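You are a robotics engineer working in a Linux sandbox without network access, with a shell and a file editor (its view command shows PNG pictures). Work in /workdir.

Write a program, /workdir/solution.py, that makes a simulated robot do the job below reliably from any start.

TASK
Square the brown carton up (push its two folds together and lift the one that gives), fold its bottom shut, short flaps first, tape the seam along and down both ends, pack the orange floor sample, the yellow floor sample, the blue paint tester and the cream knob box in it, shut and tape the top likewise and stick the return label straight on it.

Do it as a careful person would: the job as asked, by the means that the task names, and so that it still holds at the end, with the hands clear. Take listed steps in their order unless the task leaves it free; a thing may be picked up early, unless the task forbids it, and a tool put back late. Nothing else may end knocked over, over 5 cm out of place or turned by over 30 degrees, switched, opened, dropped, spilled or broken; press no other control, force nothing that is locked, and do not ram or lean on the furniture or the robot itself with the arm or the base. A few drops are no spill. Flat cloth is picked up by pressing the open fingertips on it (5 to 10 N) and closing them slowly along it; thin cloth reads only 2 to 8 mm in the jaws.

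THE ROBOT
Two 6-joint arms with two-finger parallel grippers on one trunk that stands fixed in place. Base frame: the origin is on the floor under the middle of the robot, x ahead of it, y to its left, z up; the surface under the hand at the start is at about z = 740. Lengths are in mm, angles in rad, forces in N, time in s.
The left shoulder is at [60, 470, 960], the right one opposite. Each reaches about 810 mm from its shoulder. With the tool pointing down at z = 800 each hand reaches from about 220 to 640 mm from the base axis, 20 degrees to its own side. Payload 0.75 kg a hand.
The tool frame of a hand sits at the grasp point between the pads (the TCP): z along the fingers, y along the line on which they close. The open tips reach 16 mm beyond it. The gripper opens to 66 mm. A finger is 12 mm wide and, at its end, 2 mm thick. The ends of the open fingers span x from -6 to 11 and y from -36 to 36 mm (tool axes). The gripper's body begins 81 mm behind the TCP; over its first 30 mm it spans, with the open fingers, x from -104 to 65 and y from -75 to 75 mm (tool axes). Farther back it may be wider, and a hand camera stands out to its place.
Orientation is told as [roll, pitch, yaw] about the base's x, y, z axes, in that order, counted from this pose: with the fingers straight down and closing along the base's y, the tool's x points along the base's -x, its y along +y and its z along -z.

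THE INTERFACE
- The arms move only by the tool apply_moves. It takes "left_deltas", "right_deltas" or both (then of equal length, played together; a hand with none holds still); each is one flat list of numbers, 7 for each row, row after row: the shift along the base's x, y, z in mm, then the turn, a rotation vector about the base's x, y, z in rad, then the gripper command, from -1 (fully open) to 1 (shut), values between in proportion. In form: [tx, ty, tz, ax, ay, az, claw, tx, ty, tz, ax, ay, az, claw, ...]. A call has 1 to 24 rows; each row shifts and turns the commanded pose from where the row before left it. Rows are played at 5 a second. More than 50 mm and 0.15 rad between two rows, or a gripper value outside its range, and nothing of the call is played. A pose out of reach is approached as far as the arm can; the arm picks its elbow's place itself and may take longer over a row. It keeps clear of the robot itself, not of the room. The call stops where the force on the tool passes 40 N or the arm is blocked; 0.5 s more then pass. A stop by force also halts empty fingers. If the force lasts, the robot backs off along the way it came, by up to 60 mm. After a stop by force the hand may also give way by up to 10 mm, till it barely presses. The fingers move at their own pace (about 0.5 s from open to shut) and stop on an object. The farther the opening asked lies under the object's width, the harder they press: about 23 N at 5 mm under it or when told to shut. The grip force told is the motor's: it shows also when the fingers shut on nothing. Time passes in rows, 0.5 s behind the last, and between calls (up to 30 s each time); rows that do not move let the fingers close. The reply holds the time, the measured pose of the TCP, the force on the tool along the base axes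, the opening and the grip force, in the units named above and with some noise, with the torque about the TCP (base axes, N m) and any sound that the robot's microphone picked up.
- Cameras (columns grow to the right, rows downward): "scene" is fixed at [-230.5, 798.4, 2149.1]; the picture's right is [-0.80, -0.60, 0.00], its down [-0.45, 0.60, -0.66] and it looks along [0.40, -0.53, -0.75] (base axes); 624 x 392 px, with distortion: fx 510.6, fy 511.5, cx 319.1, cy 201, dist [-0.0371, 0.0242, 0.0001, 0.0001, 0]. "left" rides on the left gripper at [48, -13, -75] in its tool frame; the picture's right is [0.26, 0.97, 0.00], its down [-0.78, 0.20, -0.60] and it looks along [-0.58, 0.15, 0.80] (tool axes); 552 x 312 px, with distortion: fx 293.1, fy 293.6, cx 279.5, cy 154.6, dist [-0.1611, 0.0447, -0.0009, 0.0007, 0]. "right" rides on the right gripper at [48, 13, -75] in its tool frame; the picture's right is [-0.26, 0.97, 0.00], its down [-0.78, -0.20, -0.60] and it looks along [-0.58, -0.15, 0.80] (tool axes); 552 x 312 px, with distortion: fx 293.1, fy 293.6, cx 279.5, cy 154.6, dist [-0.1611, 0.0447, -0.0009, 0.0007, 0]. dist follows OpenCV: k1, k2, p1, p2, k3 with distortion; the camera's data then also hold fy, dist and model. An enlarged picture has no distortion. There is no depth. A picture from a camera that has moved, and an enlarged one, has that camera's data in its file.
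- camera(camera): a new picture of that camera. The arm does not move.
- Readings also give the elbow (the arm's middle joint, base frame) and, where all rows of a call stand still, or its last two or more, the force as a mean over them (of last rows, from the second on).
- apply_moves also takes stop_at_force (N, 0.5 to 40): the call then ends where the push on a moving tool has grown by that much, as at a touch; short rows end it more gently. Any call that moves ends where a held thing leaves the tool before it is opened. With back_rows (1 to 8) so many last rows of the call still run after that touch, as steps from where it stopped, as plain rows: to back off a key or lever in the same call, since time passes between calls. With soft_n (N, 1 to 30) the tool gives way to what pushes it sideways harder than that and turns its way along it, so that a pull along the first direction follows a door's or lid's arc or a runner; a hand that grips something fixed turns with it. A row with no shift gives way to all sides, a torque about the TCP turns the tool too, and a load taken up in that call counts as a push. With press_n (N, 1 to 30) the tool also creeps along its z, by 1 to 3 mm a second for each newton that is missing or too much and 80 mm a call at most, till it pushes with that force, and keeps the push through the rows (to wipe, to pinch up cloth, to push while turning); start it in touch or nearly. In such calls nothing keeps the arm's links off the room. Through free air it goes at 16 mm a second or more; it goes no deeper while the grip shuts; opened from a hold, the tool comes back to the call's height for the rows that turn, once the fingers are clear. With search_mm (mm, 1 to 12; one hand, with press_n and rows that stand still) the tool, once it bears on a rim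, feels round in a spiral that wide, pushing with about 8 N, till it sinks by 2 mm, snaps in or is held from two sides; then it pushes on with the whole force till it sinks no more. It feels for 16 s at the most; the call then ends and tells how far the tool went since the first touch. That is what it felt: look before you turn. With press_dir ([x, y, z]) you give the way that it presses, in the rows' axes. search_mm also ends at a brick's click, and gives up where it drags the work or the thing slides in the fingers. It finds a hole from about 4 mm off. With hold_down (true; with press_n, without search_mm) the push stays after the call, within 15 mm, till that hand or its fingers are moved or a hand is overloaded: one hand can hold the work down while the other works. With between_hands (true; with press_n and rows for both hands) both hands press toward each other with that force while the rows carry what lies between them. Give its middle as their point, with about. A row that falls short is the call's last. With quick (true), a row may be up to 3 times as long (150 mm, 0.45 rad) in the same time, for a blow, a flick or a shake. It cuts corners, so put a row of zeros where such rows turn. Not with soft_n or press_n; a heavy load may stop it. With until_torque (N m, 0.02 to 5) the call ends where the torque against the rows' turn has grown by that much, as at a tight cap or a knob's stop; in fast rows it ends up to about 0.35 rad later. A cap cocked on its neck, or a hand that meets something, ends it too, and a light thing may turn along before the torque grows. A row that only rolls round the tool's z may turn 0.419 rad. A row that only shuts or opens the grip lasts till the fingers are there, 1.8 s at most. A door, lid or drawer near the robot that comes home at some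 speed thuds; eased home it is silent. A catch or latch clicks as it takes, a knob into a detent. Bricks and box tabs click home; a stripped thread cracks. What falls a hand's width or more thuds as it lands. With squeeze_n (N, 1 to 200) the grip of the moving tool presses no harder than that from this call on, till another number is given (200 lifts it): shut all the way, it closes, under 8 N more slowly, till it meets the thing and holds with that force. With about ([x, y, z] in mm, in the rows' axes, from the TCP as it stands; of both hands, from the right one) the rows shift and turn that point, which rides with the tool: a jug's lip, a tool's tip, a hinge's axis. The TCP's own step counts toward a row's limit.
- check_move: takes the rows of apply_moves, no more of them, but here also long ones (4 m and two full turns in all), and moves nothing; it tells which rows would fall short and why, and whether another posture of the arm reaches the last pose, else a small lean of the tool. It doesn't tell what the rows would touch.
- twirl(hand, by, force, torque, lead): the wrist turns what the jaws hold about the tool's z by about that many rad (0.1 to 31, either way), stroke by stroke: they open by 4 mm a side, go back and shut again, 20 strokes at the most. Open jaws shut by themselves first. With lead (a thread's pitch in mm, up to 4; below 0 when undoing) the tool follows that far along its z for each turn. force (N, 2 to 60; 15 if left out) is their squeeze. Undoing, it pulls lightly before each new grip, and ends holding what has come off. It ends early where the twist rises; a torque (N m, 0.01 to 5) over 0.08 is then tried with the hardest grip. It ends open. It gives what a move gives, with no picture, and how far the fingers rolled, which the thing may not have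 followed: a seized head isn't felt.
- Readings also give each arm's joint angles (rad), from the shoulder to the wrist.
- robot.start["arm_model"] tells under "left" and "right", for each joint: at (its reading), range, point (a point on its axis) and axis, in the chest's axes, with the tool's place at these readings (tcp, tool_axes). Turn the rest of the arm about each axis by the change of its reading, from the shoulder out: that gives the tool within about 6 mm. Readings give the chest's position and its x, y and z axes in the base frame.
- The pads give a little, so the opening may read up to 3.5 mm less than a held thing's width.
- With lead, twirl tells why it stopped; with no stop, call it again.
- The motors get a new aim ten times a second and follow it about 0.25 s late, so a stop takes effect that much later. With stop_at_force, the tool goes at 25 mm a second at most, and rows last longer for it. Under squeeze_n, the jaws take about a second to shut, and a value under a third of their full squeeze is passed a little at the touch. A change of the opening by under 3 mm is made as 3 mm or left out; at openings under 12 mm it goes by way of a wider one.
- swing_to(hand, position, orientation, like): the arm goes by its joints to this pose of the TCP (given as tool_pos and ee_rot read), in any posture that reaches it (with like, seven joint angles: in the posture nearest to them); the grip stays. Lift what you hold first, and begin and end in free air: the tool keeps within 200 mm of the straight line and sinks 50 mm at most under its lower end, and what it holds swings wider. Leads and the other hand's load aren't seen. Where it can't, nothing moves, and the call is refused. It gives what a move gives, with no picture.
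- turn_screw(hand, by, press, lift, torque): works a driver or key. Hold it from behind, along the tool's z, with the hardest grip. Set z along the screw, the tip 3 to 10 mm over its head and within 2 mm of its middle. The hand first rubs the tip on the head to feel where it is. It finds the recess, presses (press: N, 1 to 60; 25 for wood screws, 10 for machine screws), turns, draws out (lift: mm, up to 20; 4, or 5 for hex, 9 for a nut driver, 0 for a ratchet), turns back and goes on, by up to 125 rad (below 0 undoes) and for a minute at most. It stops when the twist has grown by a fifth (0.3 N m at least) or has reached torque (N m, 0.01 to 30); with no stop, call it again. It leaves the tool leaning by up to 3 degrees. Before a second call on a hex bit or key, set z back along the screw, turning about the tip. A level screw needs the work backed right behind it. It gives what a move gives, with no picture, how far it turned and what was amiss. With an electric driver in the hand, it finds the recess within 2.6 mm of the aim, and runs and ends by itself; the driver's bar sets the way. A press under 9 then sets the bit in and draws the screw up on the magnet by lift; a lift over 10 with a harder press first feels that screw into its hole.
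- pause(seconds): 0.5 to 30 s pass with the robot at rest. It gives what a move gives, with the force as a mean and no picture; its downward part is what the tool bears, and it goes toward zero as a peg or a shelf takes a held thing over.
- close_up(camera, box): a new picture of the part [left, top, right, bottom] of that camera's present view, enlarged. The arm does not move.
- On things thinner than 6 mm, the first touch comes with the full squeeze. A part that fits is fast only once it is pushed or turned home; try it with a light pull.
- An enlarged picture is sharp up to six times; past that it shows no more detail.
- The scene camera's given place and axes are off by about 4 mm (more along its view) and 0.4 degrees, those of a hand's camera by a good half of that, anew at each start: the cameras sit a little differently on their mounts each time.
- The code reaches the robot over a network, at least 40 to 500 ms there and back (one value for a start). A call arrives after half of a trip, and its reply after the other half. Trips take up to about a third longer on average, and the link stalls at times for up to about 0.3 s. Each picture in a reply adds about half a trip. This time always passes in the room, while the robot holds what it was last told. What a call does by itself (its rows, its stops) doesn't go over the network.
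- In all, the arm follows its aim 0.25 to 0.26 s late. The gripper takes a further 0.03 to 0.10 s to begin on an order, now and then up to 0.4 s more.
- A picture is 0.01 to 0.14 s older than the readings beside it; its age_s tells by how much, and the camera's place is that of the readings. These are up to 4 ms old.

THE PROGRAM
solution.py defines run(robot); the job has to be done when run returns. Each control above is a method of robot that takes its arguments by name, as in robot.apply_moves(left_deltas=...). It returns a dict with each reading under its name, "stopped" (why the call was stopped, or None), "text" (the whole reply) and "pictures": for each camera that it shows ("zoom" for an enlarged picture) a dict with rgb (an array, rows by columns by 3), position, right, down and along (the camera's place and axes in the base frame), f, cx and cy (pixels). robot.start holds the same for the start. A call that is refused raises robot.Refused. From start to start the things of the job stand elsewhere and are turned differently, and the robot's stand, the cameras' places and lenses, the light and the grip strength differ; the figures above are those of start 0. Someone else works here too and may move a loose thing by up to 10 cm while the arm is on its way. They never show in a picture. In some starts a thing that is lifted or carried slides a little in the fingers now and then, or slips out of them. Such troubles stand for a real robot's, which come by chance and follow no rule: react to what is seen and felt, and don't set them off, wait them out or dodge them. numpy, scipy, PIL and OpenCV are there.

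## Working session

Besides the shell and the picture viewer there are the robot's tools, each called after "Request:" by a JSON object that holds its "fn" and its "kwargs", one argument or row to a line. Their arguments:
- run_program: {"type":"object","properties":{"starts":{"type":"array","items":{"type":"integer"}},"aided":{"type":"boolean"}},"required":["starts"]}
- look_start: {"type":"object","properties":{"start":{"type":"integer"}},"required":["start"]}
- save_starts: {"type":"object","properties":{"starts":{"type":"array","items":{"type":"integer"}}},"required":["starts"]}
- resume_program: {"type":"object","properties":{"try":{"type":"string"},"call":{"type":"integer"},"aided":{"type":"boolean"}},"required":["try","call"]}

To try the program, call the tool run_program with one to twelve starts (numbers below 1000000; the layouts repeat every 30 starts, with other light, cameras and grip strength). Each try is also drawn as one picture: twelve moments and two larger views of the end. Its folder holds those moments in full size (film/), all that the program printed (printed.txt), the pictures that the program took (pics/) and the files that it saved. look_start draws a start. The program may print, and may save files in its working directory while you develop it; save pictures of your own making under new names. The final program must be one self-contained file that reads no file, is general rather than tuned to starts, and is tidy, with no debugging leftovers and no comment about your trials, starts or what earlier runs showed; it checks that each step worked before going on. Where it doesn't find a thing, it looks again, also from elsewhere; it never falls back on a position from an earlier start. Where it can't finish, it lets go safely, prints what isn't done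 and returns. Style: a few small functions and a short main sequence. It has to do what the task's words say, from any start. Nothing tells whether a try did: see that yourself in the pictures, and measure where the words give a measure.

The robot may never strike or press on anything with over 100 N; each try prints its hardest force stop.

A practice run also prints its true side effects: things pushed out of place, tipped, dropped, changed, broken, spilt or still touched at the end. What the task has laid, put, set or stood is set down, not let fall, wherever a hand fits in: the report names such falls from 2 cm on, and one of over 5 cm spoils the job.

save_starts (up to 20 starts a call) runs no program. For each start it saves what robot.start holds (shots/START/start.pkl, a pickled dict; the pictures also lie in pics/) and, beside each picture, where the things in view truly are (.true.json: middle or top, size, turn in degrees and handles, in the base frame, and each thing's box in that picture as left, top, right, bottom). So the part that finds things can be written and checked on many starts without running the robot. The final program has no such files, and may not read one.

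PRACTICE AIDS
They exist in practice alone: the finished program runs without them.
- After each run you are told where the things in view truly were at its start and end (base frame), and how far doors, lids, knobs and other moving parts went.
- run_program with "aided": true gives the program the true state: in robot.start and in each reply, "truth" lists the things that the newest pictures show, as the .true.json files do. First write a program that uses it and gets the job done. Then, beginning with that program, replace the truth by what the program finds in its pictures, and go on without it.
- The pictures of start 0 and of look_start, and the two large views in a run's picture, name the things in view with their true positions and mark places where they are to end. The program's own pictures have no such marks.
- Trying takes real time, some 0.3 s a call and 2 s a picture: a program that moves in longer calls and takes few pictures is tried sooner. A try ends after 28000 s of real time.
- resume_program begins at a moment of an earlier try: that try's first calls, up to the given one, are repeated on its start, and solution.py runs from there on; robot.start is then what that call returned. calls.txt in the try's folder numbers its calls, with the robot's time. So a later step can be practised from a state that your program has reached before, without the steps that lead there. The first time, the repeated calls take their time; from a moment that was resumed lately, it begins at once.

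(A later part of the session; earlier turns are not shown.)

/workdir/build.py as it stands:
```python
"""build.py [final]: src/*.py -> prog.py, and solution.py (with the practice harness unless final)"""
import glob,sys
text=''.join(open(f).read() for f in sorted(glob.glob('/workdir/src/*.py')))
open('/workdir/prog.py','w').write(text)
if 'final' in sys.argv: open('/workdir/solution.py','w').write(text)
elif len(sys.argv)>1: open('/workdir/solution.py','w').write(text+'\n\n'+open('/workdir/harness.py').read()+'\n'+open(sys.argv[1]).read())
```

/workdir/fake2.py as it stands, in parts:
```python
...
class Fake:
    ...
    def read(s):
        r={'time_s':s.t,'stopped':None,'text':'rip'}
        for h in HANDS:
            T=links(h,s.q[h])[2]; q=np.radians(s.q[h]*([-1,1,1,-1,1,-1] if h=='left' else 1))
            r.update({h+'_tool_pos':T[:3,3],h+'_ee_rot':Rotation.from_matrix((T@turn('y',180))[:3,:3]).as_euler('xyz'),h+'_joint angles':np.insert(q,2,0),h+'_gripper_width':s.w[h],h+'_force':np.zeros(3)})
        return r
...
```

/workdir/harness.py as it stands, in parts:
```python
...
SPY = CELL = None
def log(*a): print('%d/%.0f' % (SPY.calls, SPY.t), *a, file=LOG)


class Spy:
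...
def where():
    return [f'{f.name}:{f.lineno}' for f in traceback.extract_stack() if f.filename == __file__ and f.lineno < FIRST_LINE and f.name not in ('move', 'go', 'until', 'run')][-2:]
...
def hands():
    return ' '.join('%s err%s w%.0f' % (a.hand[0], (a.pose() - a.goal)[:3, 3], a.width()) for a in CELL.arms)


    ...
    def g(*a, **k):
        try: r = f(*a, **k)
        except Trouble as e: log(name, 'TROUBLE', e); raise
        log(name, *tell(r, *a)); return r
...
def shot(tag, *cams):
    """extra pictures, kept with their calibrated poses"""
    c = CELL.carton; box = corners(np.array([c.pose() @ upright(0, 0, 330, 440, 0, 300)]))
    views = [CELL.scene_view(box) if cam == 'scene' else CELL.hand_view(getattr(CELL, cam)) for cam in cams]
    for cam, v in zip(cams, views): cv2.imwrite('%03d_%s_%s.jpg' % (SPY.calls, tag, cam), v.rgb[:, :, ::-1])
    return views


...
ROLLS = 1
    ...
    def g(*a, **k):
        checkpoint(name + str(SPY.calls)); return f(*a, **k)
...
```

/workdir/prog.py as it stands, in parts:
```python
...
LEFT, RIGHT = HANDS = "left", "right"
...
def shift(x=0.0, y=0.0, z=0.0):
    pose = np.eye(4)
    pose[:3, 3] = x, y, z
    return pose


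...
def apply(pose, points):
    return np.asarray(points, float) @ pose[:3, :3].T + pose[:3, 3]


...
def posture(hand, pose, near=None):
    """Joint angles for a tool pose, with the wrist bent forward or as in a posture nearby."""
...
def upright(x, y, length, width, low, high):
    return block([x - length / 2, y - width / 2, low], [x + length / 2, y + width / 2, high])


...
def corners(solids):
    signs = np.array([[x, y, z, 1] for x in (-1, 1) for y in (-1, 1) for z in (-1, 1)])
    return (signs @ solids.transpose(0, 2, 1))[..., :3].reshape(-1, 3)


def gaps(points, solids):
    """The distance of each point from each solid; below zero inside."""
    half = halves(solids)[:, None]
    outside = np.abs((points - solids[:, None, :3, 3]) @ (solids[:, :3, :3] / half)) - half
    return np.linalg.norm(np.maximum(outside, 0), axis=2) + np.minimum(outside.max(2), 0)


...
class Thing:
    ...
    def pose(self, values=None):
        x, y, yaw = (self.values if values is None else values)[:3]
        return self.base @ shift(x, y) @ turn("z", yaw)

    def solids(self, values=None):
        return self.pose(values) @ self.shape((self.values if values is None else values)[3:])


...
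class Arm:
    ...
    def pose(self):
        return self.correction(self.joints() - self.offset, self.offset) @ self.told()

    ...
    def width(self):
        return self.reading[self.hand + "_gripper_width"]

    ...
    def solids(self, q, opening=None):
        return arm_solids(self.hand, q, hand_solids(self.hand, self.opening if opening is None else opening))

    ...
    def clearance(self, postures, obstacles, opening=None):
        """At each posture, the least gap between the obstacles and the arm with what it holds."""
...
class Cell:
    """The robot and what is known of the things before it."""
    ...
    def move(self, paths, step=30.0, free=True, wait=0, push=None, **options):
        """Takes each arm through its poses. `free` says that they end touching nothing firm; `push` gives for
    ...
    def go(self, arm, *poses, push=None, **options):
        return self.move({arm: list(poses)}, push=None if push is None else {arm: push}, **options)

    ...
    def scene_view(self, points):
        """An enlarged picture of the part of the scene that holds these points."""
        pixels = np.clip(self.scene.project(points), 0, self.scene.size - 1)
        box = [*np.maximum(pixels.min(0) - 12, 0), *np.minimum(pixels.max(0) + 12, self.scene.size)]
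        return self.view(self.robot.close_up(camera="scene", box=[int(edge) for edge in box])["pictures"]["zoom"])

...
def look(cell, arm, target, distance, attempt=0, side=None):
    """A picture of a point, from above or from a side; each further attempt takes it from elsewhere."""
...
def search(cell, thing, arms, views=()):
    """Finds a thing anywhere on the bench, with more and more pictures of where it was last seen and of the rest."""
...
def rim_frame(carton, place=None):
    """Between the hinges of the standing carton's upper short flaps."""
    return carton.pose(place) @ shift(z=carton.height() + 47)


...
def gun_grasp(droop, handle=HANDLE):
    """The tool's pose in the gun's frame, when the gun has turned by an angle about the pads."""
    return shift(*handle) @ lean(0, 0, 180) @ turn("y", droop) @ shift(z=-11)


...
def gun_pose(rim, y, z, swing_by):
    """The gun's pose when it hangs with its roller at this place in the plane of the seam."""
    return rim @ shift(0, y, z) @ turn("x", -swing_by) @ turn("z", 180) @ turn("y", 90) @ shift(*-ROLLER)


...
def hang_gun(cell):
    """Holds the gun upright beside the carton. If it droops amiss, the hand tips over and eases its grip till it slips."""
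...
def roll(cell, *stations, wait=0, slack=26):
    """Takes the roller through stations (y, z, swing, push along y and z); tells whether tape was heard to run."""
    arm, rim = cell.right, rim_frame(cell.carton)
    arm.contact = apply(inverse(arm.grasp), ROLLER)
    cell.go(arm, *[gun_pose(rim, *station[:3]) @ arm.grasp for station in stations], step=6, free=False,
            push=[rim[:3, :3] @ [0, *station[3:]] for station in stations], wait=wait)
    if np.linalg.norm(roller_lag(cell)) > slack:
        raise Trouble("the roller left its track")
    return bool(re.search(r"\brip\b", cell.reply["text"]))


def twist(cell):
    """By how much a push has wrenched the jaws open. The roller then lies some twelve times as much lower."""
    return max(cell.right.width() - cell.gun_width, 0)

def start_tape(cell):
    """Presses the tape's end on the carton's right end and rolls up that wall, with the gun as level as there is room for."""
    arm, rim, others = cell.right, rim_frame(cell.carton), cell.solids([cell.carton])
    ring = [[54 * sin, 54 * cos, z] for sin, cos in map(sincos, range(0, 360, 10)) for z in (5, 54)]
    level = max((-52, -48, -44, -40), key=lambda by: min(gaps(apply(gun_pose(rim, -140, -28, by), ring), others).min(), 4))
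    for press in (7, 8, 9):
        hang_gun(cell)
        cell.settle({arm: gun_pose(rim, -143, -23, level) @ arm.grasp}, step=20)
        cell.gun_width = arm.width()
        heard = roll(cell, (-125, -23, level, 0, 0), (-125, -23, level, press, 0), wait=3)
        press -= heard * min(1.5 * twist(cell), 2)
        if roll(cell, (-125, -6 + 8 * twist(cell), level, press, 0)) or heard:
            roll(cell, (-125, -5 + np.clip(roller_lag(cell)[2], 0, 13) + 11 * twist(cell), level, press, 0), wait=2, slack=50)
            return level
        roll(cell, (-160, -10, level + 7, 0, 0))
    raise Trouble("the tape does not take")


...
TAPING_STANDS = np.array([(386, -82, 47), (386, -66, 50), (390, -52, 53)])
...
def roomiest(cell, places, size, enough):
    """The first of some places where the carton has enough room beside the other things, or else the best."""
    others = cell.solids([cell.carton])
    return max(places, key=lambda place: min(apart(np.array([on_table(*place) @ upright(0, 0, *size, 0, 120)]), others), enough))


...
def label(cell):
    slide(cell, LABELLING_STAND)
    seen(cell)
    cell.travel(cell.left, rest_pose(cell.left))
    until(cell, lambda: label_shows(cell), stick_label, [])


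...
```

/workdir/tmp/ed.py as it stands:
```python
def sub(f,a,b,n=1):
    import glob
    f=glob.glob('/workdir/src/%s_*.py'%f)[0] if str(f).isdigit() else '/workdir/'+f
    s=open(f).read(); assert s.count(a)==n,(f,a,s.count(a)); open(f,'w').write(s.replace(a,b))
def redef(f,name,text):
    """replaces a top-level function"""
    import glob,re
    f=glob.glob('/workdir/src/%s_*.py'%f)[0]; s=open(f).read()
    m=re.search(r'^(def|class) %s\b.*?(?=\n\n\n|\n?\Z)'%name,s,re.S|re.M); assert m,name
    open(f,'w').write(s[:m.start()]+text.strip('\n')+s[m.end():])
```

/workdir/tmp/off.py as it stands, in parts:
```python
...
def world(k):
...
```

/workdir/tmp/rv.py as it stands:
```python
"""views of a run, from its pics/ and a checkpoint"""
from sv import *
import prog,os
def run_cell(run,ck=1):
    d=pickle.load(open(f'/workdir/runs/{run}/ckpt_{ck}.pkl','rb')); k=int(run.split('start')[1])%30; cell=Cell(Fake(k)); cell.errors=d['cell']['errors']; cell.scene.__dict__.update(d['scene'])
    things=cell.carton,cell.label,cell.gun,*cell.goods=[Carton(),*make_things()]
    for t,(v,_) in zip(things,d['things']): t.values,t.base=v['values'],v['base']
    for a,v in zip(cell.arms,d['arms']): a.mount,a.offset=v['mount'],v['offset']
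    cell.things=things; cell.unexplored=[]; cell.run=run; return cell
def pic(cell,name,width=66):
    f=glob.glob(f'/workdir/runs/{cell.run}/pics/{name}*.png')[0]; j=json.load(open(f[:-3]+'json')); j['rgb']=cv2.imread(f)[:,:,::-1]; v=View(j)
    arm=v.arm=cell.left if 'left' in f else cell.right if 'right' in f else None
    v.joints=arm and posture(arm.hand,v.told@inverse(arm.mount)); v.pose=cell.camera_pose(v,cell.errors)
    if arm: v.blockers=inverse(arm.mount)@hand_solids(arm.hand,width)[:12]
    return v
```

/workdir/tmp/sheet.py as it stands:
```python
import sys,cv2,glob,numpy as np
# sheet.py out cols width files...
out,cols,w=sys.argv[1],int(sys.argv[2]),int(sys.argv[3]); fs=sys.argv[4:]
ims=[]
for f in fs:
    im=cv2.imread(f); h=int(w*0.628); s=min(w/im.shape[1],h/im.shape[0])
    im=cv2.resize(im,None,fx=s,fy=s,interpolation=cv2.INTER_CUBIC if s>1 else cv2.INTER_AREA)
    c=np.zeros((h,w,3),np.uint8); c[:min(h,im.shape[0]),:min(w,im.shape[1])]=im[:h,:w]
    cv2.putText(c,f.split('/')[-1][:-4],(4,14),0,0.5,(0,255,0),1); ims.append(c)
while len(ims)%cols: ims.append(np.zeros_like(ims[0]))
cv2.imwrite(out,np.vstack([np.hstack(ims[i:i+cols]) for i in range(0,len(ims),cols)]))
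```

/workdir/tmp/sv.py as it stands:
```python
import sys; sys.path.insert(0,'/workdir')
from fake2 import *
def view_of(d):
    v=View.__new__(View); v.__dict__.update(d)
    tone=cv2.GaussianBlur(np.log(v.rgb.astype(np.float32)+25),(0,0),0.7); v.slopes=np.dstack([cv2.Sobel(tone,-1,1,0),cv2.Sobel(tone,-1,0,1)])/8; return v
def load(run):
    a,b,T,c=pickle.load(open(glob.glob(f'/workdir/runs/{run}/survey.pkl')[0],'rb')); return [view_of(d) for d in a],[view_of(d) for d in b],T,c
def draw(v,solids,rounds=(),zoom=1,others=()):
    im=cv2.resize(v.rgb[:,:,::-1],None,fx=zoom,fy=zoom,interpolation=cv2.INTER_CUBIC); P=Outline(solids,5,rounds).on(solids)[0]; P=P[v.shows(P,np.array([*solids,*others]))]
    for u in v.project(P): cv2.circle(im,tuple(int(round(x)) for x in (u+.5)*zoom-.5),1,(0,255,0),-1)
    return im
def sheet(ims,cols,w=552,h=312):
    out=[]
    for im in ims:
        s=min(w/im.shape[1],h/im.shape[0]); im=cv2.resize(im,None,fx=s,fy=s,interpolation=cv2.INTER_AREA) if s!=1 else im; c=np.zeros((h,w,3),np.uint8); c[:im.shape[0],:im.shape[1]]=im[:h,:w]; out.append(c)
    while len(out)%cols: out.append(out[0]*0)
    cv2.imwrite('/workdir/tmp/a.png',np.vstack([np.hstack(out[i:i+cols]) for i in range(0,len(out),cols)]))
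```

```bash
cd /workdir; cat > tmp/st.py <<'EOF'
"""start-wall summary of runs"""
import sys,re,glob
for d in sorted(sum((glob.glob('/workdir/runs/%s*'%a) for a in sys.argv[1:]),[])):
    L=open(d+'/log.txt').read().split('\n'); cur=None
    for l in L:
        m=re.search(r'measure_gun droop (\d+) grip (\S+)',l)
        if m: g=m.groups(); cur=[]; continue
        m=re.search(r'roll \[ *(-?\d+)\. +(-?\d+)\.\] read \[ *(\S+) +(\S+) +(\S+)\] +\[ *(\S+) +(\S+) +(\S+)\] w(\S+) ?(.*)',l)
        if m and cur is not None:
            y,z,rx,ry,rz,fx,fy,fz,w,h=m.groups()
            if int(y)>0: print(d.split('/')[-1].replace('_start','_'),'g%.0f d%s'%(float(g[1]),g[0]),*cur); cur=None
            else: cur.append('%s>%.0f,%.0f/%s%s'%(z,float(ry),float(rz),w[1:],''.join(x[0].upper() for x in h.split(', ') if x)))
EOF
python3 tmp/st.py 097 098 | sort -k2,2 | cut -c1-150
```

```text
098_24 g20 d35 -23>-124,-28/3.0R 4>-121,-4/3.7 23>-120,16/3.7 28>-123,27/1.9 29>-94,28/1.8 19>-102,22/2.1SR
098_24 g21 d33 -23>-124,-28/2.7R 1>-120,-7/3.8 25>-120,18/3.8 28>-123,26/1.9 30>-95,30/1.8 18>-103,24/2.1SR
098_24 g21 d36 -23>-122,-30/3.8R 10>-120,4/4.2 28>-120,21/4.2 28>-124,25/2.1 31>-92,30/1.8 19>-101,23/2.7SR
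098_24 g21 d37 -23>-123,-28/2.4R -1>-118,-8/3.5R 21>-118,14/3.5 28>-123,25/1.9 31>-94,29/1.8 18>-102,19/1.9R
098_24 g21 d38 -23>-123,-28/2.4R -1>-119,-9/3.2R 18>-119,11/3.2R 28>-122,27/2.1 29>-95,28/1.8 18>-101,18/1.9R
097_11 g23 d35 -23>-124,-27/1.8R -6>-122,-12/2.0 4>-122,-4/2.0R 28>-123,24/2.0 32>-95,29/1.8 18>-103,16/1.8R
097_13 g23 d36 -23>-124,-28/1.9R -6>-117,-13/3.2 16>-117,9/3.2R 28>-120,28/1.9 28>-92,28/1.9 18>-98,17/1.9R
097_13 g23 d39 -23>-127,-29/2.1R -4>-121,-13/3.2 18>-121,10/3.2R 28>-123,25/2.1 31>-95,29/1.9 18>-104,23/2.1R
098_0 g23 d32 -23>-125,-29/3.0R 2>-121,-8/3.8R 25>-121,15/3.8R 28>-120,26/2.3 30>-93,28/2.0 19>-100,22/2.0R
098_0 g23 d35 -23>-127,-28/2.3R -4>-122,-10/3.4R 17>-122,10/3.4R 28>-122,29/2.0 28>-94,28/2.0 19>-102,23/2.0R
097_11 g24 d41 -23>-125,-27/1.8R -6>-121,-13/2.2 7>-120,-1/2.5R 28>-120,26/2.0 30>-95,28/1.8 19>-102,17/1.8R
098_22 g24 d32 -23>-125,-28/1.8R -6>-120,-15/2.5 12>-119,1/2.7R 28>-121,26/2.1 30>-94,29/1.8 18>-100,20/1.8R
098_22 g24 d41 -23>-124,-27/1.8R -6>-120,-13/2.3 7>-120,0/2.5R 28>-119,28/2.1R 28>-94,26/1.8 19>-100,16/1.8
098_15 g25 d39 -23>-123,-28/2.1R -3>-120,-11/2.6 13>-120,5/2.6R 28>-122,25/1.8 31>-94,28/1.8 19>-101,16/1.8R
098_15 g25 d39 -23>-124,-25/1.8R -5>-121,-11/2.6 11>-121,4/2.6R 28>-122,27/1.8 29>-94,28/1.8 19>-101,19/1.8R
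097_1 g26 d39 -23>-122,-25/2.0R -4>-121,-9/2.1R 5>-121,-0/2.1 28>-122,26/1.8R 30>-95,29/1.8 19>-102,15/1.7
097_14 g26 d35 -23>-127,-30/1.8R -5>-124,-16/2.3 12>-124,4/2.3R 28>-121,28/1.9R 28>-95,27/1.8 19>-100,18/1.7
097_14 g26 d36 -23>-127,-28/1.8R -5>-122,-14/2.4 12>-121,4/2.6R 28>-123,26/1.9 30>-93,28/1.8 18>-101,20/1.7R
097_16 g26 d33 -23>-123,-27/1.8R -4>-122,-13/1.8 6>-122,-2/1.8R 28>-123,25/1.8 31>-96,29/1.8 18>-102,17/1.6R
097_16 g26 d35 -23>-123,-28/1.6R -6>-121,-16/2.1 10>-121,1/2.1R 28>-121,27/2.1R 29>-93,25/1.8 19>-101,15/1.6
097_1 g27 d42 -23>-128,-27/1.8R -5>-126,-13/2.0 6>-125,-1/2.1R 28>-123,27/2.0 29>-94,28/1.8 19>-102,18/1.7R
098_19 g31 d32 -23>-126,-30/1.7R -6>-124,-19/1.8 9>-124,-2/1.8R 28>-124,24/1.8R 32>-97,31/1.8 18>-102,16/1.7
098_19 g31 d38 -23>-127,-27/1.7R -6>-125,-13/1.8 3>-125,-4/1.8R 28>-123,28/1.8 28>-97,28/1.8 19>-100,18/1.7R
098_25 g31 d41 -23>-127,-28/1.6R -6>-124,-14/2.1 9>-124,1/2.1R 28>-121,26/1.8R 30>-94,28/1.6 19>-101,17/1.6
097_12 g32 d38 -23>-127,-27/1.7R -6>-125,-15/1.7 4>-125,-6/1.7R 28>-124,27/1.7R 29>-94,25/1.7 18>-101,17/1.7
097_12 g32 d38 -23>-128,-28/1.7R -6>-126,-16/2.0 8>-125,-1/2.0R 28>-120,26/2.0R 30>-94,30/1.7 18>-100,19/1.7
097_18 g32 d33 -23>-127,-31/1.6R -6>-126,-19/1.9 11>-125,-1/1.9R 28>-120,26/1.9R 30>-93,26/1.9 19>-100,17/1.6
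097_18 g32 d39 -23>-129,-25/1.6R -6>-126,-12/1.9 4>-126,-1/1.9R 28>-122,32/1.9R 28>-95,31/1.9 18>-102,18/1.6
097_9 g32 d38 -23>-126,-29/1.8R -6>-124,-15/1.8 4>-124,-4/1.8R 28>-122,27/1.8 29>-97,28/1.8 19>-101,16/1.8R
098_20 g32 d35 -23>-127,-28/1.7R -6>-125,-17/1.8 7>-125,-3/1.8R 28>-123,26/1.8R 30>-95,28/1.7 18>-101,19/1.7
098_20 g32 d36 -23>-127,-27/1.7R -6>-125,-16/1.8 6>-125,-4/1.8R 28>-124,25/1.8R 31>-94,31/1.7 18>-101,19/1.7
098_21 g32 d39 -23>-126,-28/1.8R -6>-125,-15/1.8 4>-124,-5/1.8R 28>-121,27/1.8R 29>-93,26/1.8 18>-101,16/1.8
098_21 g32 d42 -23>-127,-28/1.8R -6>-125,-14/1.8 3>-125,-5/1.8R 28>-122,26/1.8 30>-94,28/1.8 18>-100,15/1.8R
098_23 g32 d34 -23>-126,-27/1.8R -6>-124,-16/1.8 5>-124,-4/1.8R 28>-121,28/1.8R 28>-94,26/1.8 19>-99,16/1.8
098_23 g32 d41 -23>-125,-28/1.8R -6>-124,-14/1.8 3>-123,-5/1.8R 28>-123,26/1.8R 30>-95,28/1.8 19>-101,17/1.8
098_25 g32 d32 -23>-125,-28/1.8R -4>-124,-13/1.8 5>-124,-2/1.8R 28>-122,27/1.8 29>-93,28/1.6 19>-100,16/1.6R
097_2 g33 d36 -23>-126,-25/1.7R -6>-124,-11/1.8 1>-123,-5/1.9R 28>-121,26/1.8 30>-94,30/1.7 19>-100,20/1.7R
097_2 g33 d39 -23>-132,-27/1.8R -5>-127,-15/2.6R 15>-127,4/2.6 28>-123,28/1.8R 28>-93,28/1.7 19>-100,25/1.8R
097_9 g33 d41 -23>-123,-28/1.8R -6>-123,-14/1.8 3>-122,-5/1.8R 28>-120,24/1.8R 32>-92,29/1.8 19>-101,15/1.8
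098_17 g33 d33 -23>-124,-30/1.6R -6>-123,-19/2.0 12>-122,1/2.0R 28>-122,22/2.0R 34>-94,31/1.6 18>-101,17/1.6
```

```bash
cd /workdir; cat tmp/tr.sh; tmp/tr.sh 098_start17 566 576 | cut -c1-130;  tmp/tr.sh 098_start17 749 755 | cut -c1-130; tmp/tr.sh 098_start17 270 330 | grep -E "start_tape|settle" | cut -c1-130; grep "watch_carton" runs/098_start17/log.txt | sed -n 6,8p | cut -c1-90
```

```text
#!/bin/bash
# tr.sh run from to : per-move trace
awk -v a=$2 -v b=$3 '$1>=a && $1<=b' /workdir/runs/$1/trace.txt | sed -E 's/  */ /g; s/\[ /[/g; s/\.([] ])/\1/g; s/ [bf]tf:-?[12]\b//g; '"s/'//g" | cut -c1-${W:-230}
567 [hang_gun:1488, travel:717] r err[-0 -0 -3] w21.6 F[-6 -1 -4] q[18 12 88 36 37 -47] | [450 12 792] -43.0/90 bbf:90 btf:90 fbf:
571 [start_tape:1549, settle:676] r err[6 -6 27] w21.6 F[-7 -4 13] q[2 42 76 79 67 -54] | [450 12 792] -43.0/90 bbf:90 btf:90 fbf:
572 [start_tape:1549, settle:676] r err[10 -6 26] w22.0 F[-8 -6 24] q[2 43 74 78 68 -54] | [450 12 792] -43.0/90 bbf:90 btf:90 fbf
573 [start_tape:1549, settle:676] r err[0 0 0] w22.3 F[-2 0 3] q[2 43 74 78 67 -53] | [450 12 792] -43.0/90 bbf:90 btf:89 fbf:90 f
575 [shut_and_tape:1783, draw_off:1603] r err[4 -0 -8] w21.6 F[2 0 -7] q[19 14 85 37 43 -46] | [450 12 792] -43.0/90 bbf:90 btf:87
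576 [shut_and_tape:1783, draw_off:1604] l err[2 -18 26] w65.5 F[1 -1 -3] q[-65 24 98 55 18 -67] | [450 12 792] -43.0/90 bbf:90 btf
750 [start_tape:1549, settle:676] r err[-2 -2 15] w21.6 F[-9 -3 6] q[4 37 79 74 63 -56] | [454 9 792] -43.0/90 bbf:90 btf:90 fbf:9
751 [start_tape:1549, settle:676] r err[3 0 15] w21.6 F[-8 -2 16] q[4 39 77 73 63 -56] | [454 9 792] -43.0/90 bbf:90 btf:90 fbf:90
752 [start_tape:1549, settle:676] r err[5 2 15] w22.0 F[-8 -4 23] q[5 39 76 73 63 -56] | [454 9 792] -43.0/90 bbf:90 btf:90 fbf:90
753 [start_tape:1551, roll:1530] r err[-11 2 -38] w22.0 F[6 -4 -4] q[7 40 82 70 61 -63] | [454 9 792] -43.0/90 bbf:90 btf:90 fbf:9
755 [shut_and_tape:1783, draw_off:1603] r err[-7 -0 -54] w21.6 F[3 2 -7] q[20 16 88 33 40 -44] | [454 9 792] -43.0/90 bbf:90 btf:9
273 [fold_long_flaps:1181, settle:676] l err[-0 2 -1] w49.7 F[-4 5 0] q[-47 10 104 -48 41 73] r err[-1 2 -6] w49.7 F[4 1 2] q[20 4
274 [fold_long_flaps:1181, settle:676] l err[0 -1 0] w49.7 F[-3 4 -1] q[-47 10 104 -48 41 73] r err[1 -2 -1] w49.7 F[1 1 -4] q[19 
275 [fold_long_flaps:1181, settle:676] l err[-1 -0 -0] w49.7 F[-4 4 -0] q[-47 10 104 -48 42 72] r err[0 -1 4] w49.7 F[-4 -1 -2] q[
281 [fold_long_flaps:1190, settle:676] r err[-2 0 3] w2.5 F[-2 -0 4] q[23 46 73 82 83 -11] | [340 -114 871] -37.0/90 bbf:68 fbf:33
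282 [fold_long_flaps:1190, settle:676] r err[-1 1 1] w2.5 F[-1 -1 5] q[23 46 73 82 82 -11] | [341 -112 871] -38.0/90 bbf:70 fbf:33
283 [fold_long_flaps:1190, settle:676] r err[-1 1 1] w2.5 F[1 -1 4] q[23 46 73 82 82 -12] | [341 -111 871] -38.0/90 bbf:70 fbf:33 
301 [pick_up:1279, settle:676] r err[1 -1 2] w47.9 F[1 1 3] q[36 16 127 -32 24 -113] | [346 -104 871] -40.0/90 bbf:90 btf:4 fbf:90
302 [pick_up:1279, settle:676] r err[-0 0 -1] w47.9 F[0 -0 3] q[36 16 127 -32 24 -113] | [346 -104 871] -40.0/90 bbf:90 btf:4 fbf:
304 [pick_up:1282, settle:676] r err[1 0 -0] w47.9 F[-2 -2 2] q[36 21 127 -40 20 -105] | [346 -104 871] -40.0/90 bbf:90 btf:4 fbf:
317 [start_tape:1549, settle:676] r err[-4 -2 -0] w21.6 F[-8 -2 -3] q[5 41 69 76 67 -47] | [346 -104 871] -40.0/90 bbf:90 btf:4 fb
318 [start_tape:1549, settle:676] r err[1 -0 1] w21.6 F[-9 0 -4] q[5 42 66 76 68 -45] | [346 -104 871] -40.0/90 bbf:90 btf:4 fbf:9
319 [start_tape:1551, roll:1530] r err[1 2 -8] w21.6 F[14 -3 -6] q[6 41 70 77 67 -49] | [346 -104 871] -40.0/90 bbf:90 btf:4 fbf:9
320 [start_tape:1553, roll:1530] r err[-1 4 -12] w22.0 F[7 -2 -8] q[6 40 69 76 68 -47] | [346 -104 871] -40.0/90 bbf:90 btf:4 fbf:
321 [start_tape:1554, roll:1530] r err[0 5 -10] w22.0 F[7 -3 -8] q[6 39 67 75 69 -43] | [346 -104 871] -40.0/90 bbf:90 btf:4 fbf:9
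268/585 watch_carton fit 0.93 [397. -39.  -0.  90.   1.  96. -35.  96.] | [318. -35. 871.]
295/639 watch_carton fit 0.86 [393. -46.  51.  90.  90.  96.  90.  96.] | [ 346. -104.  87
357/779 watch_carton fit 0.87 [392. -46.  50.  90.  90.  96.  90.  96.] | [ 344. -106.  87
```

```bash
cd /workdir/tmp; cat > t25.py <<'EOF'
from rv import *
np.set_printoptions(precision=0,suppress=True)
cell=run_cell('098_start17',9); c=cell.carton; c.pitch=90; c.sealed=True; c.values[:3]=389,-51,46; rim=rim_frame(c); print(cell.label.values, cell.gun.values)
others=cell.label.solids()
ring = [[54 * sin, 54 * cos, z] for sin, cos in map(sincos, range(0, 360, 10)) for z in (5, 54)]
arm=cell.right; arm.load=cell.gun; arm.grasp=gun_grasp(39); arm.opening=22
for by in (-52,-48,-44,-40,-35):
    G=gun_pose(rim,-143,-23,by); P=apply(G,ring); q=posture(RIGHT,G@arm.grasp)
    print(by,'ring gap',gaps(P,others).min(1),'centre',apply(G,[0,0,29]),'lowest',P[P[:,2].argmin()],'arm',[arm.clearance([q],o[None],22) for o in others],q)
EOF
timeout 100 python3 t25.py; ls ../runs/098_start17/pics | grep png | awk -F_ '$1>=600 && $1<=650' | tr '\n' ' '
```

```text
[ 660. -189.   -1.] [ 459. -261.   -3.]
-52 ring gap [23.  5.] centre [ 578. -233.  834.] lowest [ 593. -215.  780.] arm [array([78.]), array([77.])] [  3.  44.  76.  76.  67. -56.]
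-48 ring gap [18.  8.] centre [ 577. -232.  842.] lowest [ 595. -216.  788.] arm [array([87.]), array([88.])] [  4.  41.  78.  74.  65. -57.]
-44 ring gap [12. 13.] centre [ 575. -231.  850.] lowest [ 589. -211.  796.] arm [array([96.]), array([100.])] [  5.  38.  81.  73.  62. -58.]
-40 ring gap [ 5. 18.] centre [ 573. -229.  858.] lowest [ 590. -212.  804.] arm [array([105.]), array([111.])] [  6.  34.  83.  71.  59. -59.]
-35 ring gap [ 4. 26.] centre [ 570. -226.  868.] lowest [ 590. -212.  814.] arm [array([116.]), array([125.])] [  8.  31.  86.  69.  55. -60.]
600_zoom.png 601_left.png 604_right.png 606_right.png 609_right.png 618_zoom.png 619_left.png 620_right.png 623_zoom.png 624_left.png 625_right.png 643_zoom.png 
```

```bash
cd /workdir; cat > tmp/e5.py <<'EOF'
RESUME='/workdir/runs/098_start17/ckpt_9.pkl'
LAST=10
_settle=Cell.settle
def settle(cell,poses,step=30.0):
    if 'start_tape' in str(where()):
        cell.move({a:[p] for a,p in poses.items()},step=step); log(hands())
        v=cell.scene_view(corners(np.array([upright(580,-220,300,300,740,900)]))); cv2.imwrite('a_scene.jpg',v.rgb[:,:,::-1])
        shot('b','left','right'); log(SPY.T.get('red tape gun'),SPY.T.get('return label'))
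        cell.go(cell.left, shift(z=25) @ cell.left.goal, push=[0, 0, 0], step=8)
        cell.go(cell.left, shift(-20, 120, 40) @ cell.left.goal)
        v=look(cell,cell.left,[620,-200,800],420,0,np.array([-0.1,0.9,0.45])); cv2.imwrite('c_left.jpg',v.rgb[:,:,::-1])
        raise SystemExit
    _settle(cell,poses,step)
Cell.settle=settle
EOF
python3 build.py tmp/e5.py; grep "checkpoint 9" runs/098_start17/log.txt | cut -c1-30
```

```text
525/1119 == checkpoint 9 after
```

Request:
{"fn": "resume_program", "kwargs": {
  "try": "098_start17",
  "call": 525,
  "aided": true
}}

```text
start 17: the program ran to its end; ended at 1242 s after 67 calls; force stops 0; side effects: tape gun is still touched; picture: runs/099_start17/film.png
truly, at the start (base frame, mm): brown carton middle [366.0, 53.0, 742.0], turned -77.0 degrees; orange floor sample middle [329.0, 315.0, 750.0], turned -72.0 degrees; brown carton inside top [323.0, 42.0, 823.0], turned -77.0 degrees; yellow floor sample middle [472.0, 276.0, 750.0], turned -114.0 degrees; blue paint tester middle [608.0, 96.0, 760.0], turned 142.0 degrees; cream knob box middle [577.0, 232.0, 759.0], turned -31.0 degrees; return label middle [667.0, -182.0, 815.0], turned -90.0 degrees; brown carton back bottom flap middle [315.0, -124.0, 751.0], turned to 0.0 degrees (shut 90.0, open 0.0); brown carton back wall middle [403.0, -103.0, 751.0], turned to 178.0 degrees (shut 90.0, open 0.0); brown carton front bottom flap middle [277.0, 32.0, 742.0], turned to 0.0 degrees (shut 90.0, open 0.0); brown carton left bottom flap middle [274.0, 62.0, 748.0], turned to 0.0 degrees (shut 90.0, open 0.0); brown carton left top flap middle [444.0, 102.0, 748.0], turned to 0.0 degrees (shut 90.0, open 0.0); brown carton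 left wall middle [359.0, 82.0, 748.0], turned to 2.0 degrees (shut 90.0, open 0.0); brown carton back top flap middle [492.0, -81.0, 751.0], turned to 0.0 degrees (shut 90.0, open 0.0); brown carton front top flap middle [455.0, 74.0, 742.0], turned to 0.0 degrees (shut 90.0, open 0.0); red tape gun middle [435.0, -264.0, 769.0], turned -3.0 degrees
truly, at the end (base frame, mm): brown carton middle [452.0, 11.0, 792.0], turned -43.0 degrees; return label middle [667.0, -181.0, 815.0], turned -90.0 degrees; red tape gun middle [596.0, -231.0, 1119.0], turned 28.0 degrees; brown carton right top flap middle [447.0, -94.0, 836.0], turned to 94.2 degrees (shut 90.0, open 0.0); brown carton front top flap middle [430.0, -12.0, 867.0], turned to 53.4 degrees (shut 90.0, open 0.0); brown carton back top flap middle [358.0, -80.0, 867.0], turned to 53.4 degrees (shut 90.0, open 0.0); brown carton right wall middle [475.0, -123.0, 792.0], turned to 92.0 degrees (shut 90.0, open 0.0); label feeder middle [693.0, -181.0, 777.0], turned -90.0 degrees
truly, parts that move: brown carton back bottom flap turns from 90 (shut) to 0 (open) degrees: 0 at the start, -82 to 90.5 on the way, 90 at the end; brown carton back wall turns from 90 (shut) to 0 (open) degrees: 178 at the start, 45 to 178 on the way, 88 at the end; brown carton front bottom flap turns from 90 (shut) to 0 (open) degrees: 0 at the start, -0.1 to 90.4 on the way, 90 at the end; brown carton left bottom flap turns from 90 (shut) to 0 (open) degrees: 0 at the start, -13.3 to 166.9 on the way, 89.7 at the end; brown carton left top flap turns from 90 (shut) to 0 (open) degrees: 0 at the start, -12.8 to 166.5 on the way, 94.5 at the end; brown carton left wall turns from 90 (shut) to 0 (open) degrees: 2 at the start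, 2 to 135 on the way, 92 at the end; brown carton back top flap turns from 90 (shut) to 0 (open) degrees: 0 at the start, -4.2 to 90.4 on the way, 53.4 at the end; brown carton front top flap turns from 90 (shut) to 0 (open) degrees: 0 at the start, -2.4 to 90.4 on the way, 53.4 at the end
```

```bash
cd /workdir; R=runs/099_start17; tail -4 $R/log.txt | cut -c1-500; python3 tmp/sheet.py tmp/s.jpg 2 600 $R/a_scene.jpg $R/*_b_left.jpg $R/*_b_right.jpg $R/c_left.jpg
```

```text
578/1213 measure_gun droop 40 grip 31.9 21.6 true 41
579/1216 l err[-5.  1. -3.] w65 r err[ 5. -9. 22.] w22
582/1216 {'name': 'red tape gun', 'centre': [606.0, -244.0, 899.0], 'size': [307.0, 125.0, 58.0], 'yaw': 133.0, 'tilt': 92, 'foot_top_z': [751.0, 1048.0], 'handles': [[645.0, -288.0, 973.0]]} {'name': 'return label', 'centre': [667.0, -182.0, 815.0], 'size': [76.0, 114.0, 0.0], 'yaw': -90.0, 'tilt': 0, 'foot_top_z': [814.0, 816.0]}
588/1233   roll [-185.   50.] read [ -11. -177.   21.]  [ 4. -2. -6.] w21.6
```

View /workdir/tmp/s.jpg

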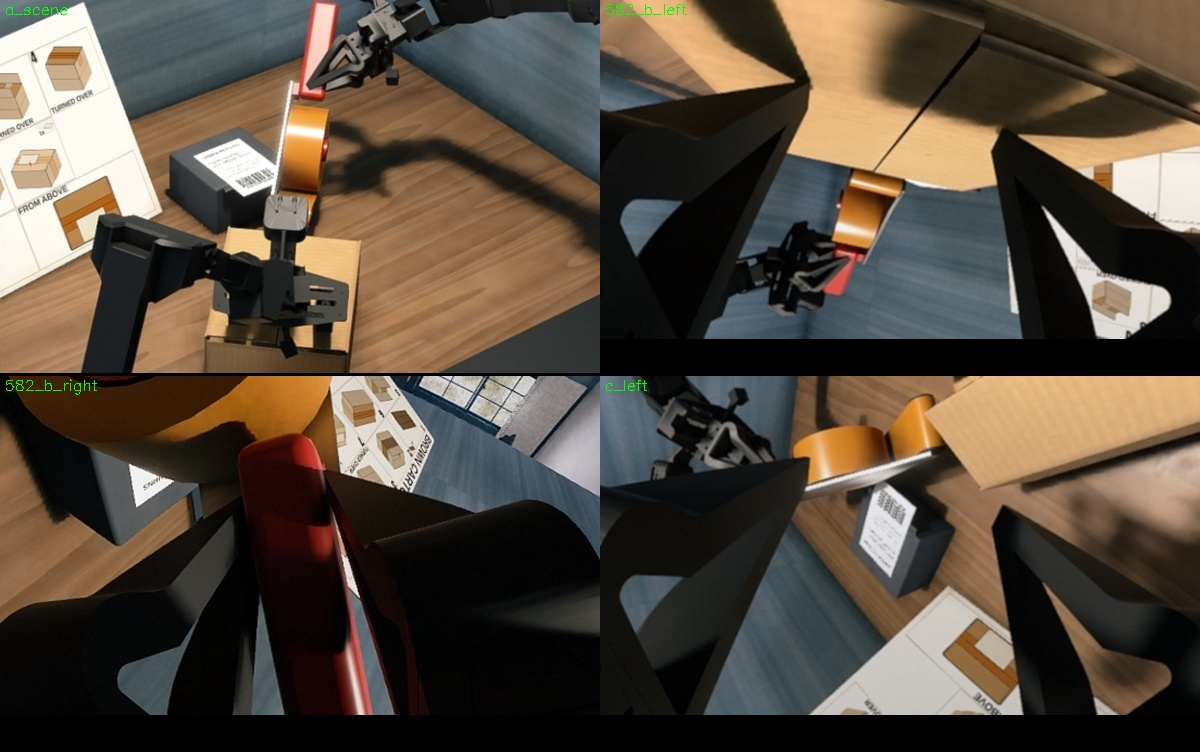

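```bash
cd /workdir/tmp; cat > t26.py <<'EOF'
from off import *
np.set_printoptions(precision=0,suppress=True)
ring = [[54 * sin, 54 * cos, z] for sin, cos in map(sincos, range(0, 360, 10)) for z in (0, 54)]
for k in range(30):
    r,cell=world(k); c=cell.carton; c.pitch=90; c.sealed=True; cell.things=[c,cell.label,cell.gun]
    st=roomiest(cell,TAPING_STANDS-[0,0,6],(166,226),20); c.values[:3]=st+[4,0,0]; rim=rim_frame(c)
    g=[gaps(apply(gun_pose(rim,-140,-28,by),ring),cell.label.solids()).min(1) for by in (-52,-48,-44,-40)]
    if np.min(g)<30: print(k,st,cell.label.values,cell.gun.values,*g)
T=pickle.load(open('../runs/099_start17/ckpt_10.pkl','rb'))['T'] if 0 else {}
import json
for f in glob.glob('../shots/*/pics/*.true.json')+glob.glob('../shots/*/*.true.json'):
    for t in (lambda j: j if isinstance(j,list) else j.get('things',j))(json.load(open(f))):
        if 'feeder' in str(t): print(f,t); break
    else: continue
    break
EOF
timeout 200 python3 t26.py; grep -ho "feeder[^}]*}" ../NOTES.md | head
```

```text
0 [386 -82  41] [ 678. -328.   -3.] [ 580. -484.   -7.] [ 6. 38.] [10. 41.] [14. 44.] [18. 48.]
1 [386 -82  41] [ 648. -300.    0.] [ 489. -405.    5.] [3. 8.] [ 3. 11.] [ 0. 14.] [ 2. 19.]
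5 [386 -82  41] [ 618. -178.  -14.] [ 459. -323.   -5.] [19. 18.] [19. 18.] [20. 18.] [22. 18.]
7 [386 -82  41] [ 697. -331.    1.] [ 474. -458.    1.] [23. 55.] [25. 57.] [29. 60.] [33. 64.]
9 [386 -82  41] [ 642. -227.   11.] [ 464. -338.   -1.] [26. 16.] [20. 17.] [14. 19.] [ 7. 23.]
11 [386 -82  41] [ 665. -362.  -10.] [ 473. -493.    6.] [16. 34.] [19. 37.] [23. 41.] [29. 45.]
12 [386 -82  41] [ 648. -198.    7.] [ 463. -346.  -13.] [44. 36.] [38. 36.] [31. 36.] [26. 36.]
13 [386 -82  41] [ 648. -250.    0.] [ 489. -355.    5.] [10.  8.] [ 6. 11.] [ 2. 14.] [ 2. 19.]
15 [386 -82  41] [ 648. -250.    0.] [ 489. -355.    5.] [10.  8.] [ 6. 11.] [ 2. 14.] [ 2. 19.]
17 [390 -52  47] [ 667. -182.    0.] [ 473. -256.   -3.] [22.  2.] [19.  5.] [13.  9.] [ 8. 14.]
18 [386 -82  41] [ 652. -380.    1.] [ 508. -470.    0.] [21. 26.] [24. 29.] [28. 34.] [34. 39.]
19 [386 -82  41] [ 680. -251.   -5.] [ 467. -308.    5.] [15. 34.] [13. 37.] [12. 40.] [15. 45.]
20 [386 -82  41] [ 648. -200.    0.] [ 489. -305.    5.] [41. 31.] [36. 31.] [30. 31.] [26. 31.]
21 [386 -82  41] [ 680. -283.   24.] [ 462. -374.    6.] [ 8. 40.] [10. 41.] [11. 43.] [13. 45.]
25 [386 -82  41] [ 648. -200.    0.] [ 489. -305.    5.] [41. 31.] [36. 31.] [30. 31.] [26. 31.]
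26 [386 -82  41] [ 676. -276.    4.] [ 485. -310.   20.] [ 5. 36.] [ 8. 38.] [11. 41.] [15. 45.]
27 [386 -82  41] [ 541. -214.    2.] [ 598. -360.    0.] [  2. -29.] [  2. -27.] [  1. -20.] [  2. -13.]
28 [386 -82  41] [ 648. -250.    0.] [ 489. -355.    5.] [10.  8.] [ 6. 11.] [ 2. 14.] [ 2. 19.]
../shots/27/pics/000_scene.true.json {'name': 'label feeder', 'centre': [567.0, -213.0, 777.0], 'size': [120.0, 118.0, 75.0], 'yaw': -88.0, 'tilt': 0, 'foot_top_z': [740.0, 815.0], 'box': [279, 90, 348, 154]}
```

```bash
cd /workdir/tmp; cat > e6.py <<'EOF'
from ed import *
sub(8,'''    arm, rim, others = cell.right, rim_frame(cell.carton), cell.solids([cell.carton])
    ring = [[54 * sin, 54 * cos, z] for sin, cos in map(sincos, range(0, 360, 10)) for z in (5, 54)]
    level = max((-52, -48, -44, -40), key=lambda by: min(gaps(apply(gun_pose(rim, -140, -28, by), ring), others).min(), 4))
    for press in (7, 8, 9):
        hang_gun(cell)
        cell.settle({arm: gun_pose(rim, -143, -23, level) @ arm.grasp}, step=20)
''','''    arm, rim = cell.right, rim_frame(cell.carton)
    others = np.array([*cell.solids([cell.carton]), cell.label.pose() @ upright(26, 0, 114, 120, 0, 75)])
    ring = [[54 * sin, 54 * cos, z] for sin, cos in map(sincos, range(0, 360, 10)) for z in (0, 54)]
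    level = max((-52, -48, -44, -40), key=lambda by: min(gaps(apply(gun_pose(rim, -140, -28, by), ring), others).min(), 6))
    for press in (7, 8, 9):
        hang_gun(cell)
        cell.go(arm, gun_pose(rim, -143, -23, level) @ arm.grasp, step=20, free=False)
        if (arm.pose() - arm.goal)[2, 3] > 11:
            level += 6
            continue
        cell.settle({arm: arm.goal})
''')
EOF
python3 e6.py; cd ..; cat > tmp/e5.py <<'EOF'
RESUME='/workdir/runs/098_start24/ckpt_5.pkl'
LAST=6; ROLLS=2
def start_tape(cell):
    arm, rim, level = cell.right, rim_frame(cell.carton), -52
    for variant in range(5):
        log('variant',variant)
        hang_gun(cell)
        cell.settle({arm: gun_pose(rim, -143, -23, level) @ arm.grasp}, step=20)
        cell.gun_width = arm.width()
        roll(cell, (-135, -23, level, 0, 0))
        roll(cell, (-125, -23, level, 0, 0), (-125, -23, level, 7, 0), wait=3)
        if variant==0:
            for z in range(-12,25,6): roll(cell, (-125, z, level, 5.2, 0), wait=1, slack=50)
        if variant==1:
            for z in range(-12,25,6): roll(cell, (-125, z, level, 7, 0), wait=1, slack=50)
        if variant>=2:
            z=(-8,-2,4)[variant-2]
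            roll(cell, (-133, -20, level, 0, 0), (-133, z, level, 0, 0))
            roll(cell, (-125, z, level, 0, 0), (-125, z, level, 4, 0), wait=2, slack=50)
            roll(cell, (-125, z, level, 7, 0), wait=3, slack=50)
        roll(cell, (-160, 10, level + 7, 0, 0))
    raise SystemExit
EOF
python3 build.py tmp/e5.py; grep "checkpoint 5" runs/098_start24/log.txt | cut -c1-30
```

```text
198/485 == checkpoint 5 after 
```

Request:
{"fn": "resume_program", "kwargs": {
  "try": "098_start24",
  "call": 198,
  "aided": true
}}

```text
start 24: the program ran to its end; ended at 1122 s after 443 calls; force stops 0; side effects: tape gun is still touched; picture: runs/100_start24/film.png
truly, at the start (base frame, mm): brown carton middle [478.0, 70.0, 742.0], turned -90.0 degrees; orange floor sample middle [376.0, 286.0, 750.0], turned -87.0 degrees; brown carton inside top [433.0, 70.0, 823.0], turned -90.0 degrees; yellow floor sample middle [514.0, 374.0, 750.0], turned -140.0 degrees; blue paint tester middle [533.0, 252.0, 760.0], turned -45.0 degrees; cream knob box middle [698.0, 217.0, 759.0], turned 130.0 degrees; return label middle [698.0, -200.0, 815.0], turned -90.0 degrees; brown carton back bottom flap middle [387.0, -90.0, 751.0], turned to 0.0 degrees (shut 90.0, open 0.0); brown carton back wall middle [478.0, -90.0, 751.0], turned to 178.0 degrees (shut 90.0, open 0.0); brown carton front bottom flap middle [387.0, 70.0, 742.0], turned to 0.0 degrees (shut 90.0, open 0.0); brown carton left bottom flap middle [391.0, 100.0, 748.0], turned to 0.0 degrees (shut 90.0, open 0.0); brown carton left wall middle [478.0, 100.0, 748.0], turned to 2.0 degrees (shut 90.0, open 0.0); brown carton back top flap middle [569.0, -90.0, 751.0], turned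 to 0.0 degrees (shut 90.0, open 0.0); brown carton front top flap middle [569.0, 70.0, 742.0], turned to 0.0 degrees (shut 90.0, open 0.0); brown carton left top flap middle [565.0, 100.0, 748.0], turned to 0.0 degrees (shut 90.0, open 0.0); red tape gun middle [502.0, -318.0, 769.0], turned 5.0 degrees
truly, at the end (base frame, mm): brown carton middle [342.0, -78.0, 871.0], turned -63.0 degrees; orange floor sample middle [373.0, 370.0, 750.0], turned 0.0 degrees; yellow floor sample middle [514.0, 374.0, 750.0], turned -140.0 degrees; blue paint tester middle [533.0, 252.0, 760.0], turned -45.0 degrees; cream knob box middle [653.0, 370.0, 759.0], turned 179.0 degrees; return label middle [698.0, -200.0, 815.0], turned -90.0 degrees; red tape gun middle [529.0, -292.0, 1181.0], turned 13.0 degrees; brown carton right bottom flap middle [447.0, -103.0, 916.0], turned to 93.8 degrees (shut 90.0, open 0.0); brown carton front bottom flap middle [370.0, -64.0, 949.0], turned to 49.1 degrees (shut 90.0, open 0.0); brown carton right wall middle [466.0, -139.0, 871.0], turned to 90.3 degrees (shut 90.0, open 0.0); brown carton back bottom flap middle [459.0, -17.0, 947.0], turned to 53.1 degrees (shut 90.0, open 0.0); brown carton left wall middle [364.0, 60.0, 871.0], turned to 90.3 degrees (shut 90.0, open 0.0); brown carton left bottom flap middle [383.0, 24.0, 915.0], turned to 94.7 degrees (shut 90.0, open 0.0)
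truly, parts that move: brown carton back bottom flap turns from 90 (shut) to 0 (open) degrees: 0 at the start, -82.5 to 90.5 on the way, 53.1 at the end; brown carton back wall turns from 90 (shut) to 0 (open) degrees: 178 at the start, 45 to 178 on the way, 89.7 at the end; brown carton front bottom flap turns from 90 (shut) to 0 (open) degrees: 0 at the start, -0.1 to 90.4 on the way, 49.1 at the end; brown carton left bottom flap turns from 90 (shut) to 0 (open) degrees: 0 at the start, -12.7 to 167.1 on the way, 94.7 at the end; brown carton left wall turns from 90 (shut) to 0 (open) degrees: 2 at the start, 2 to 135 on the way, 90.3 at the end; brown carton back top flap turns from 90 (shut) to 0 (open) degrees: 0 at the start, -1.3 to 2.8 on the way, 1.2 at the end; brown carton front top flap turns from 90 (shut) to 0 (open) degrees: 0 at the start, -2 to 5 on the way, -0.6 at the end; brown carton left top flap turns from 90 (shut) to 0 (open) degrees: 0 at the start, -0.1 to 0 on the way, -0.1 at the end
```

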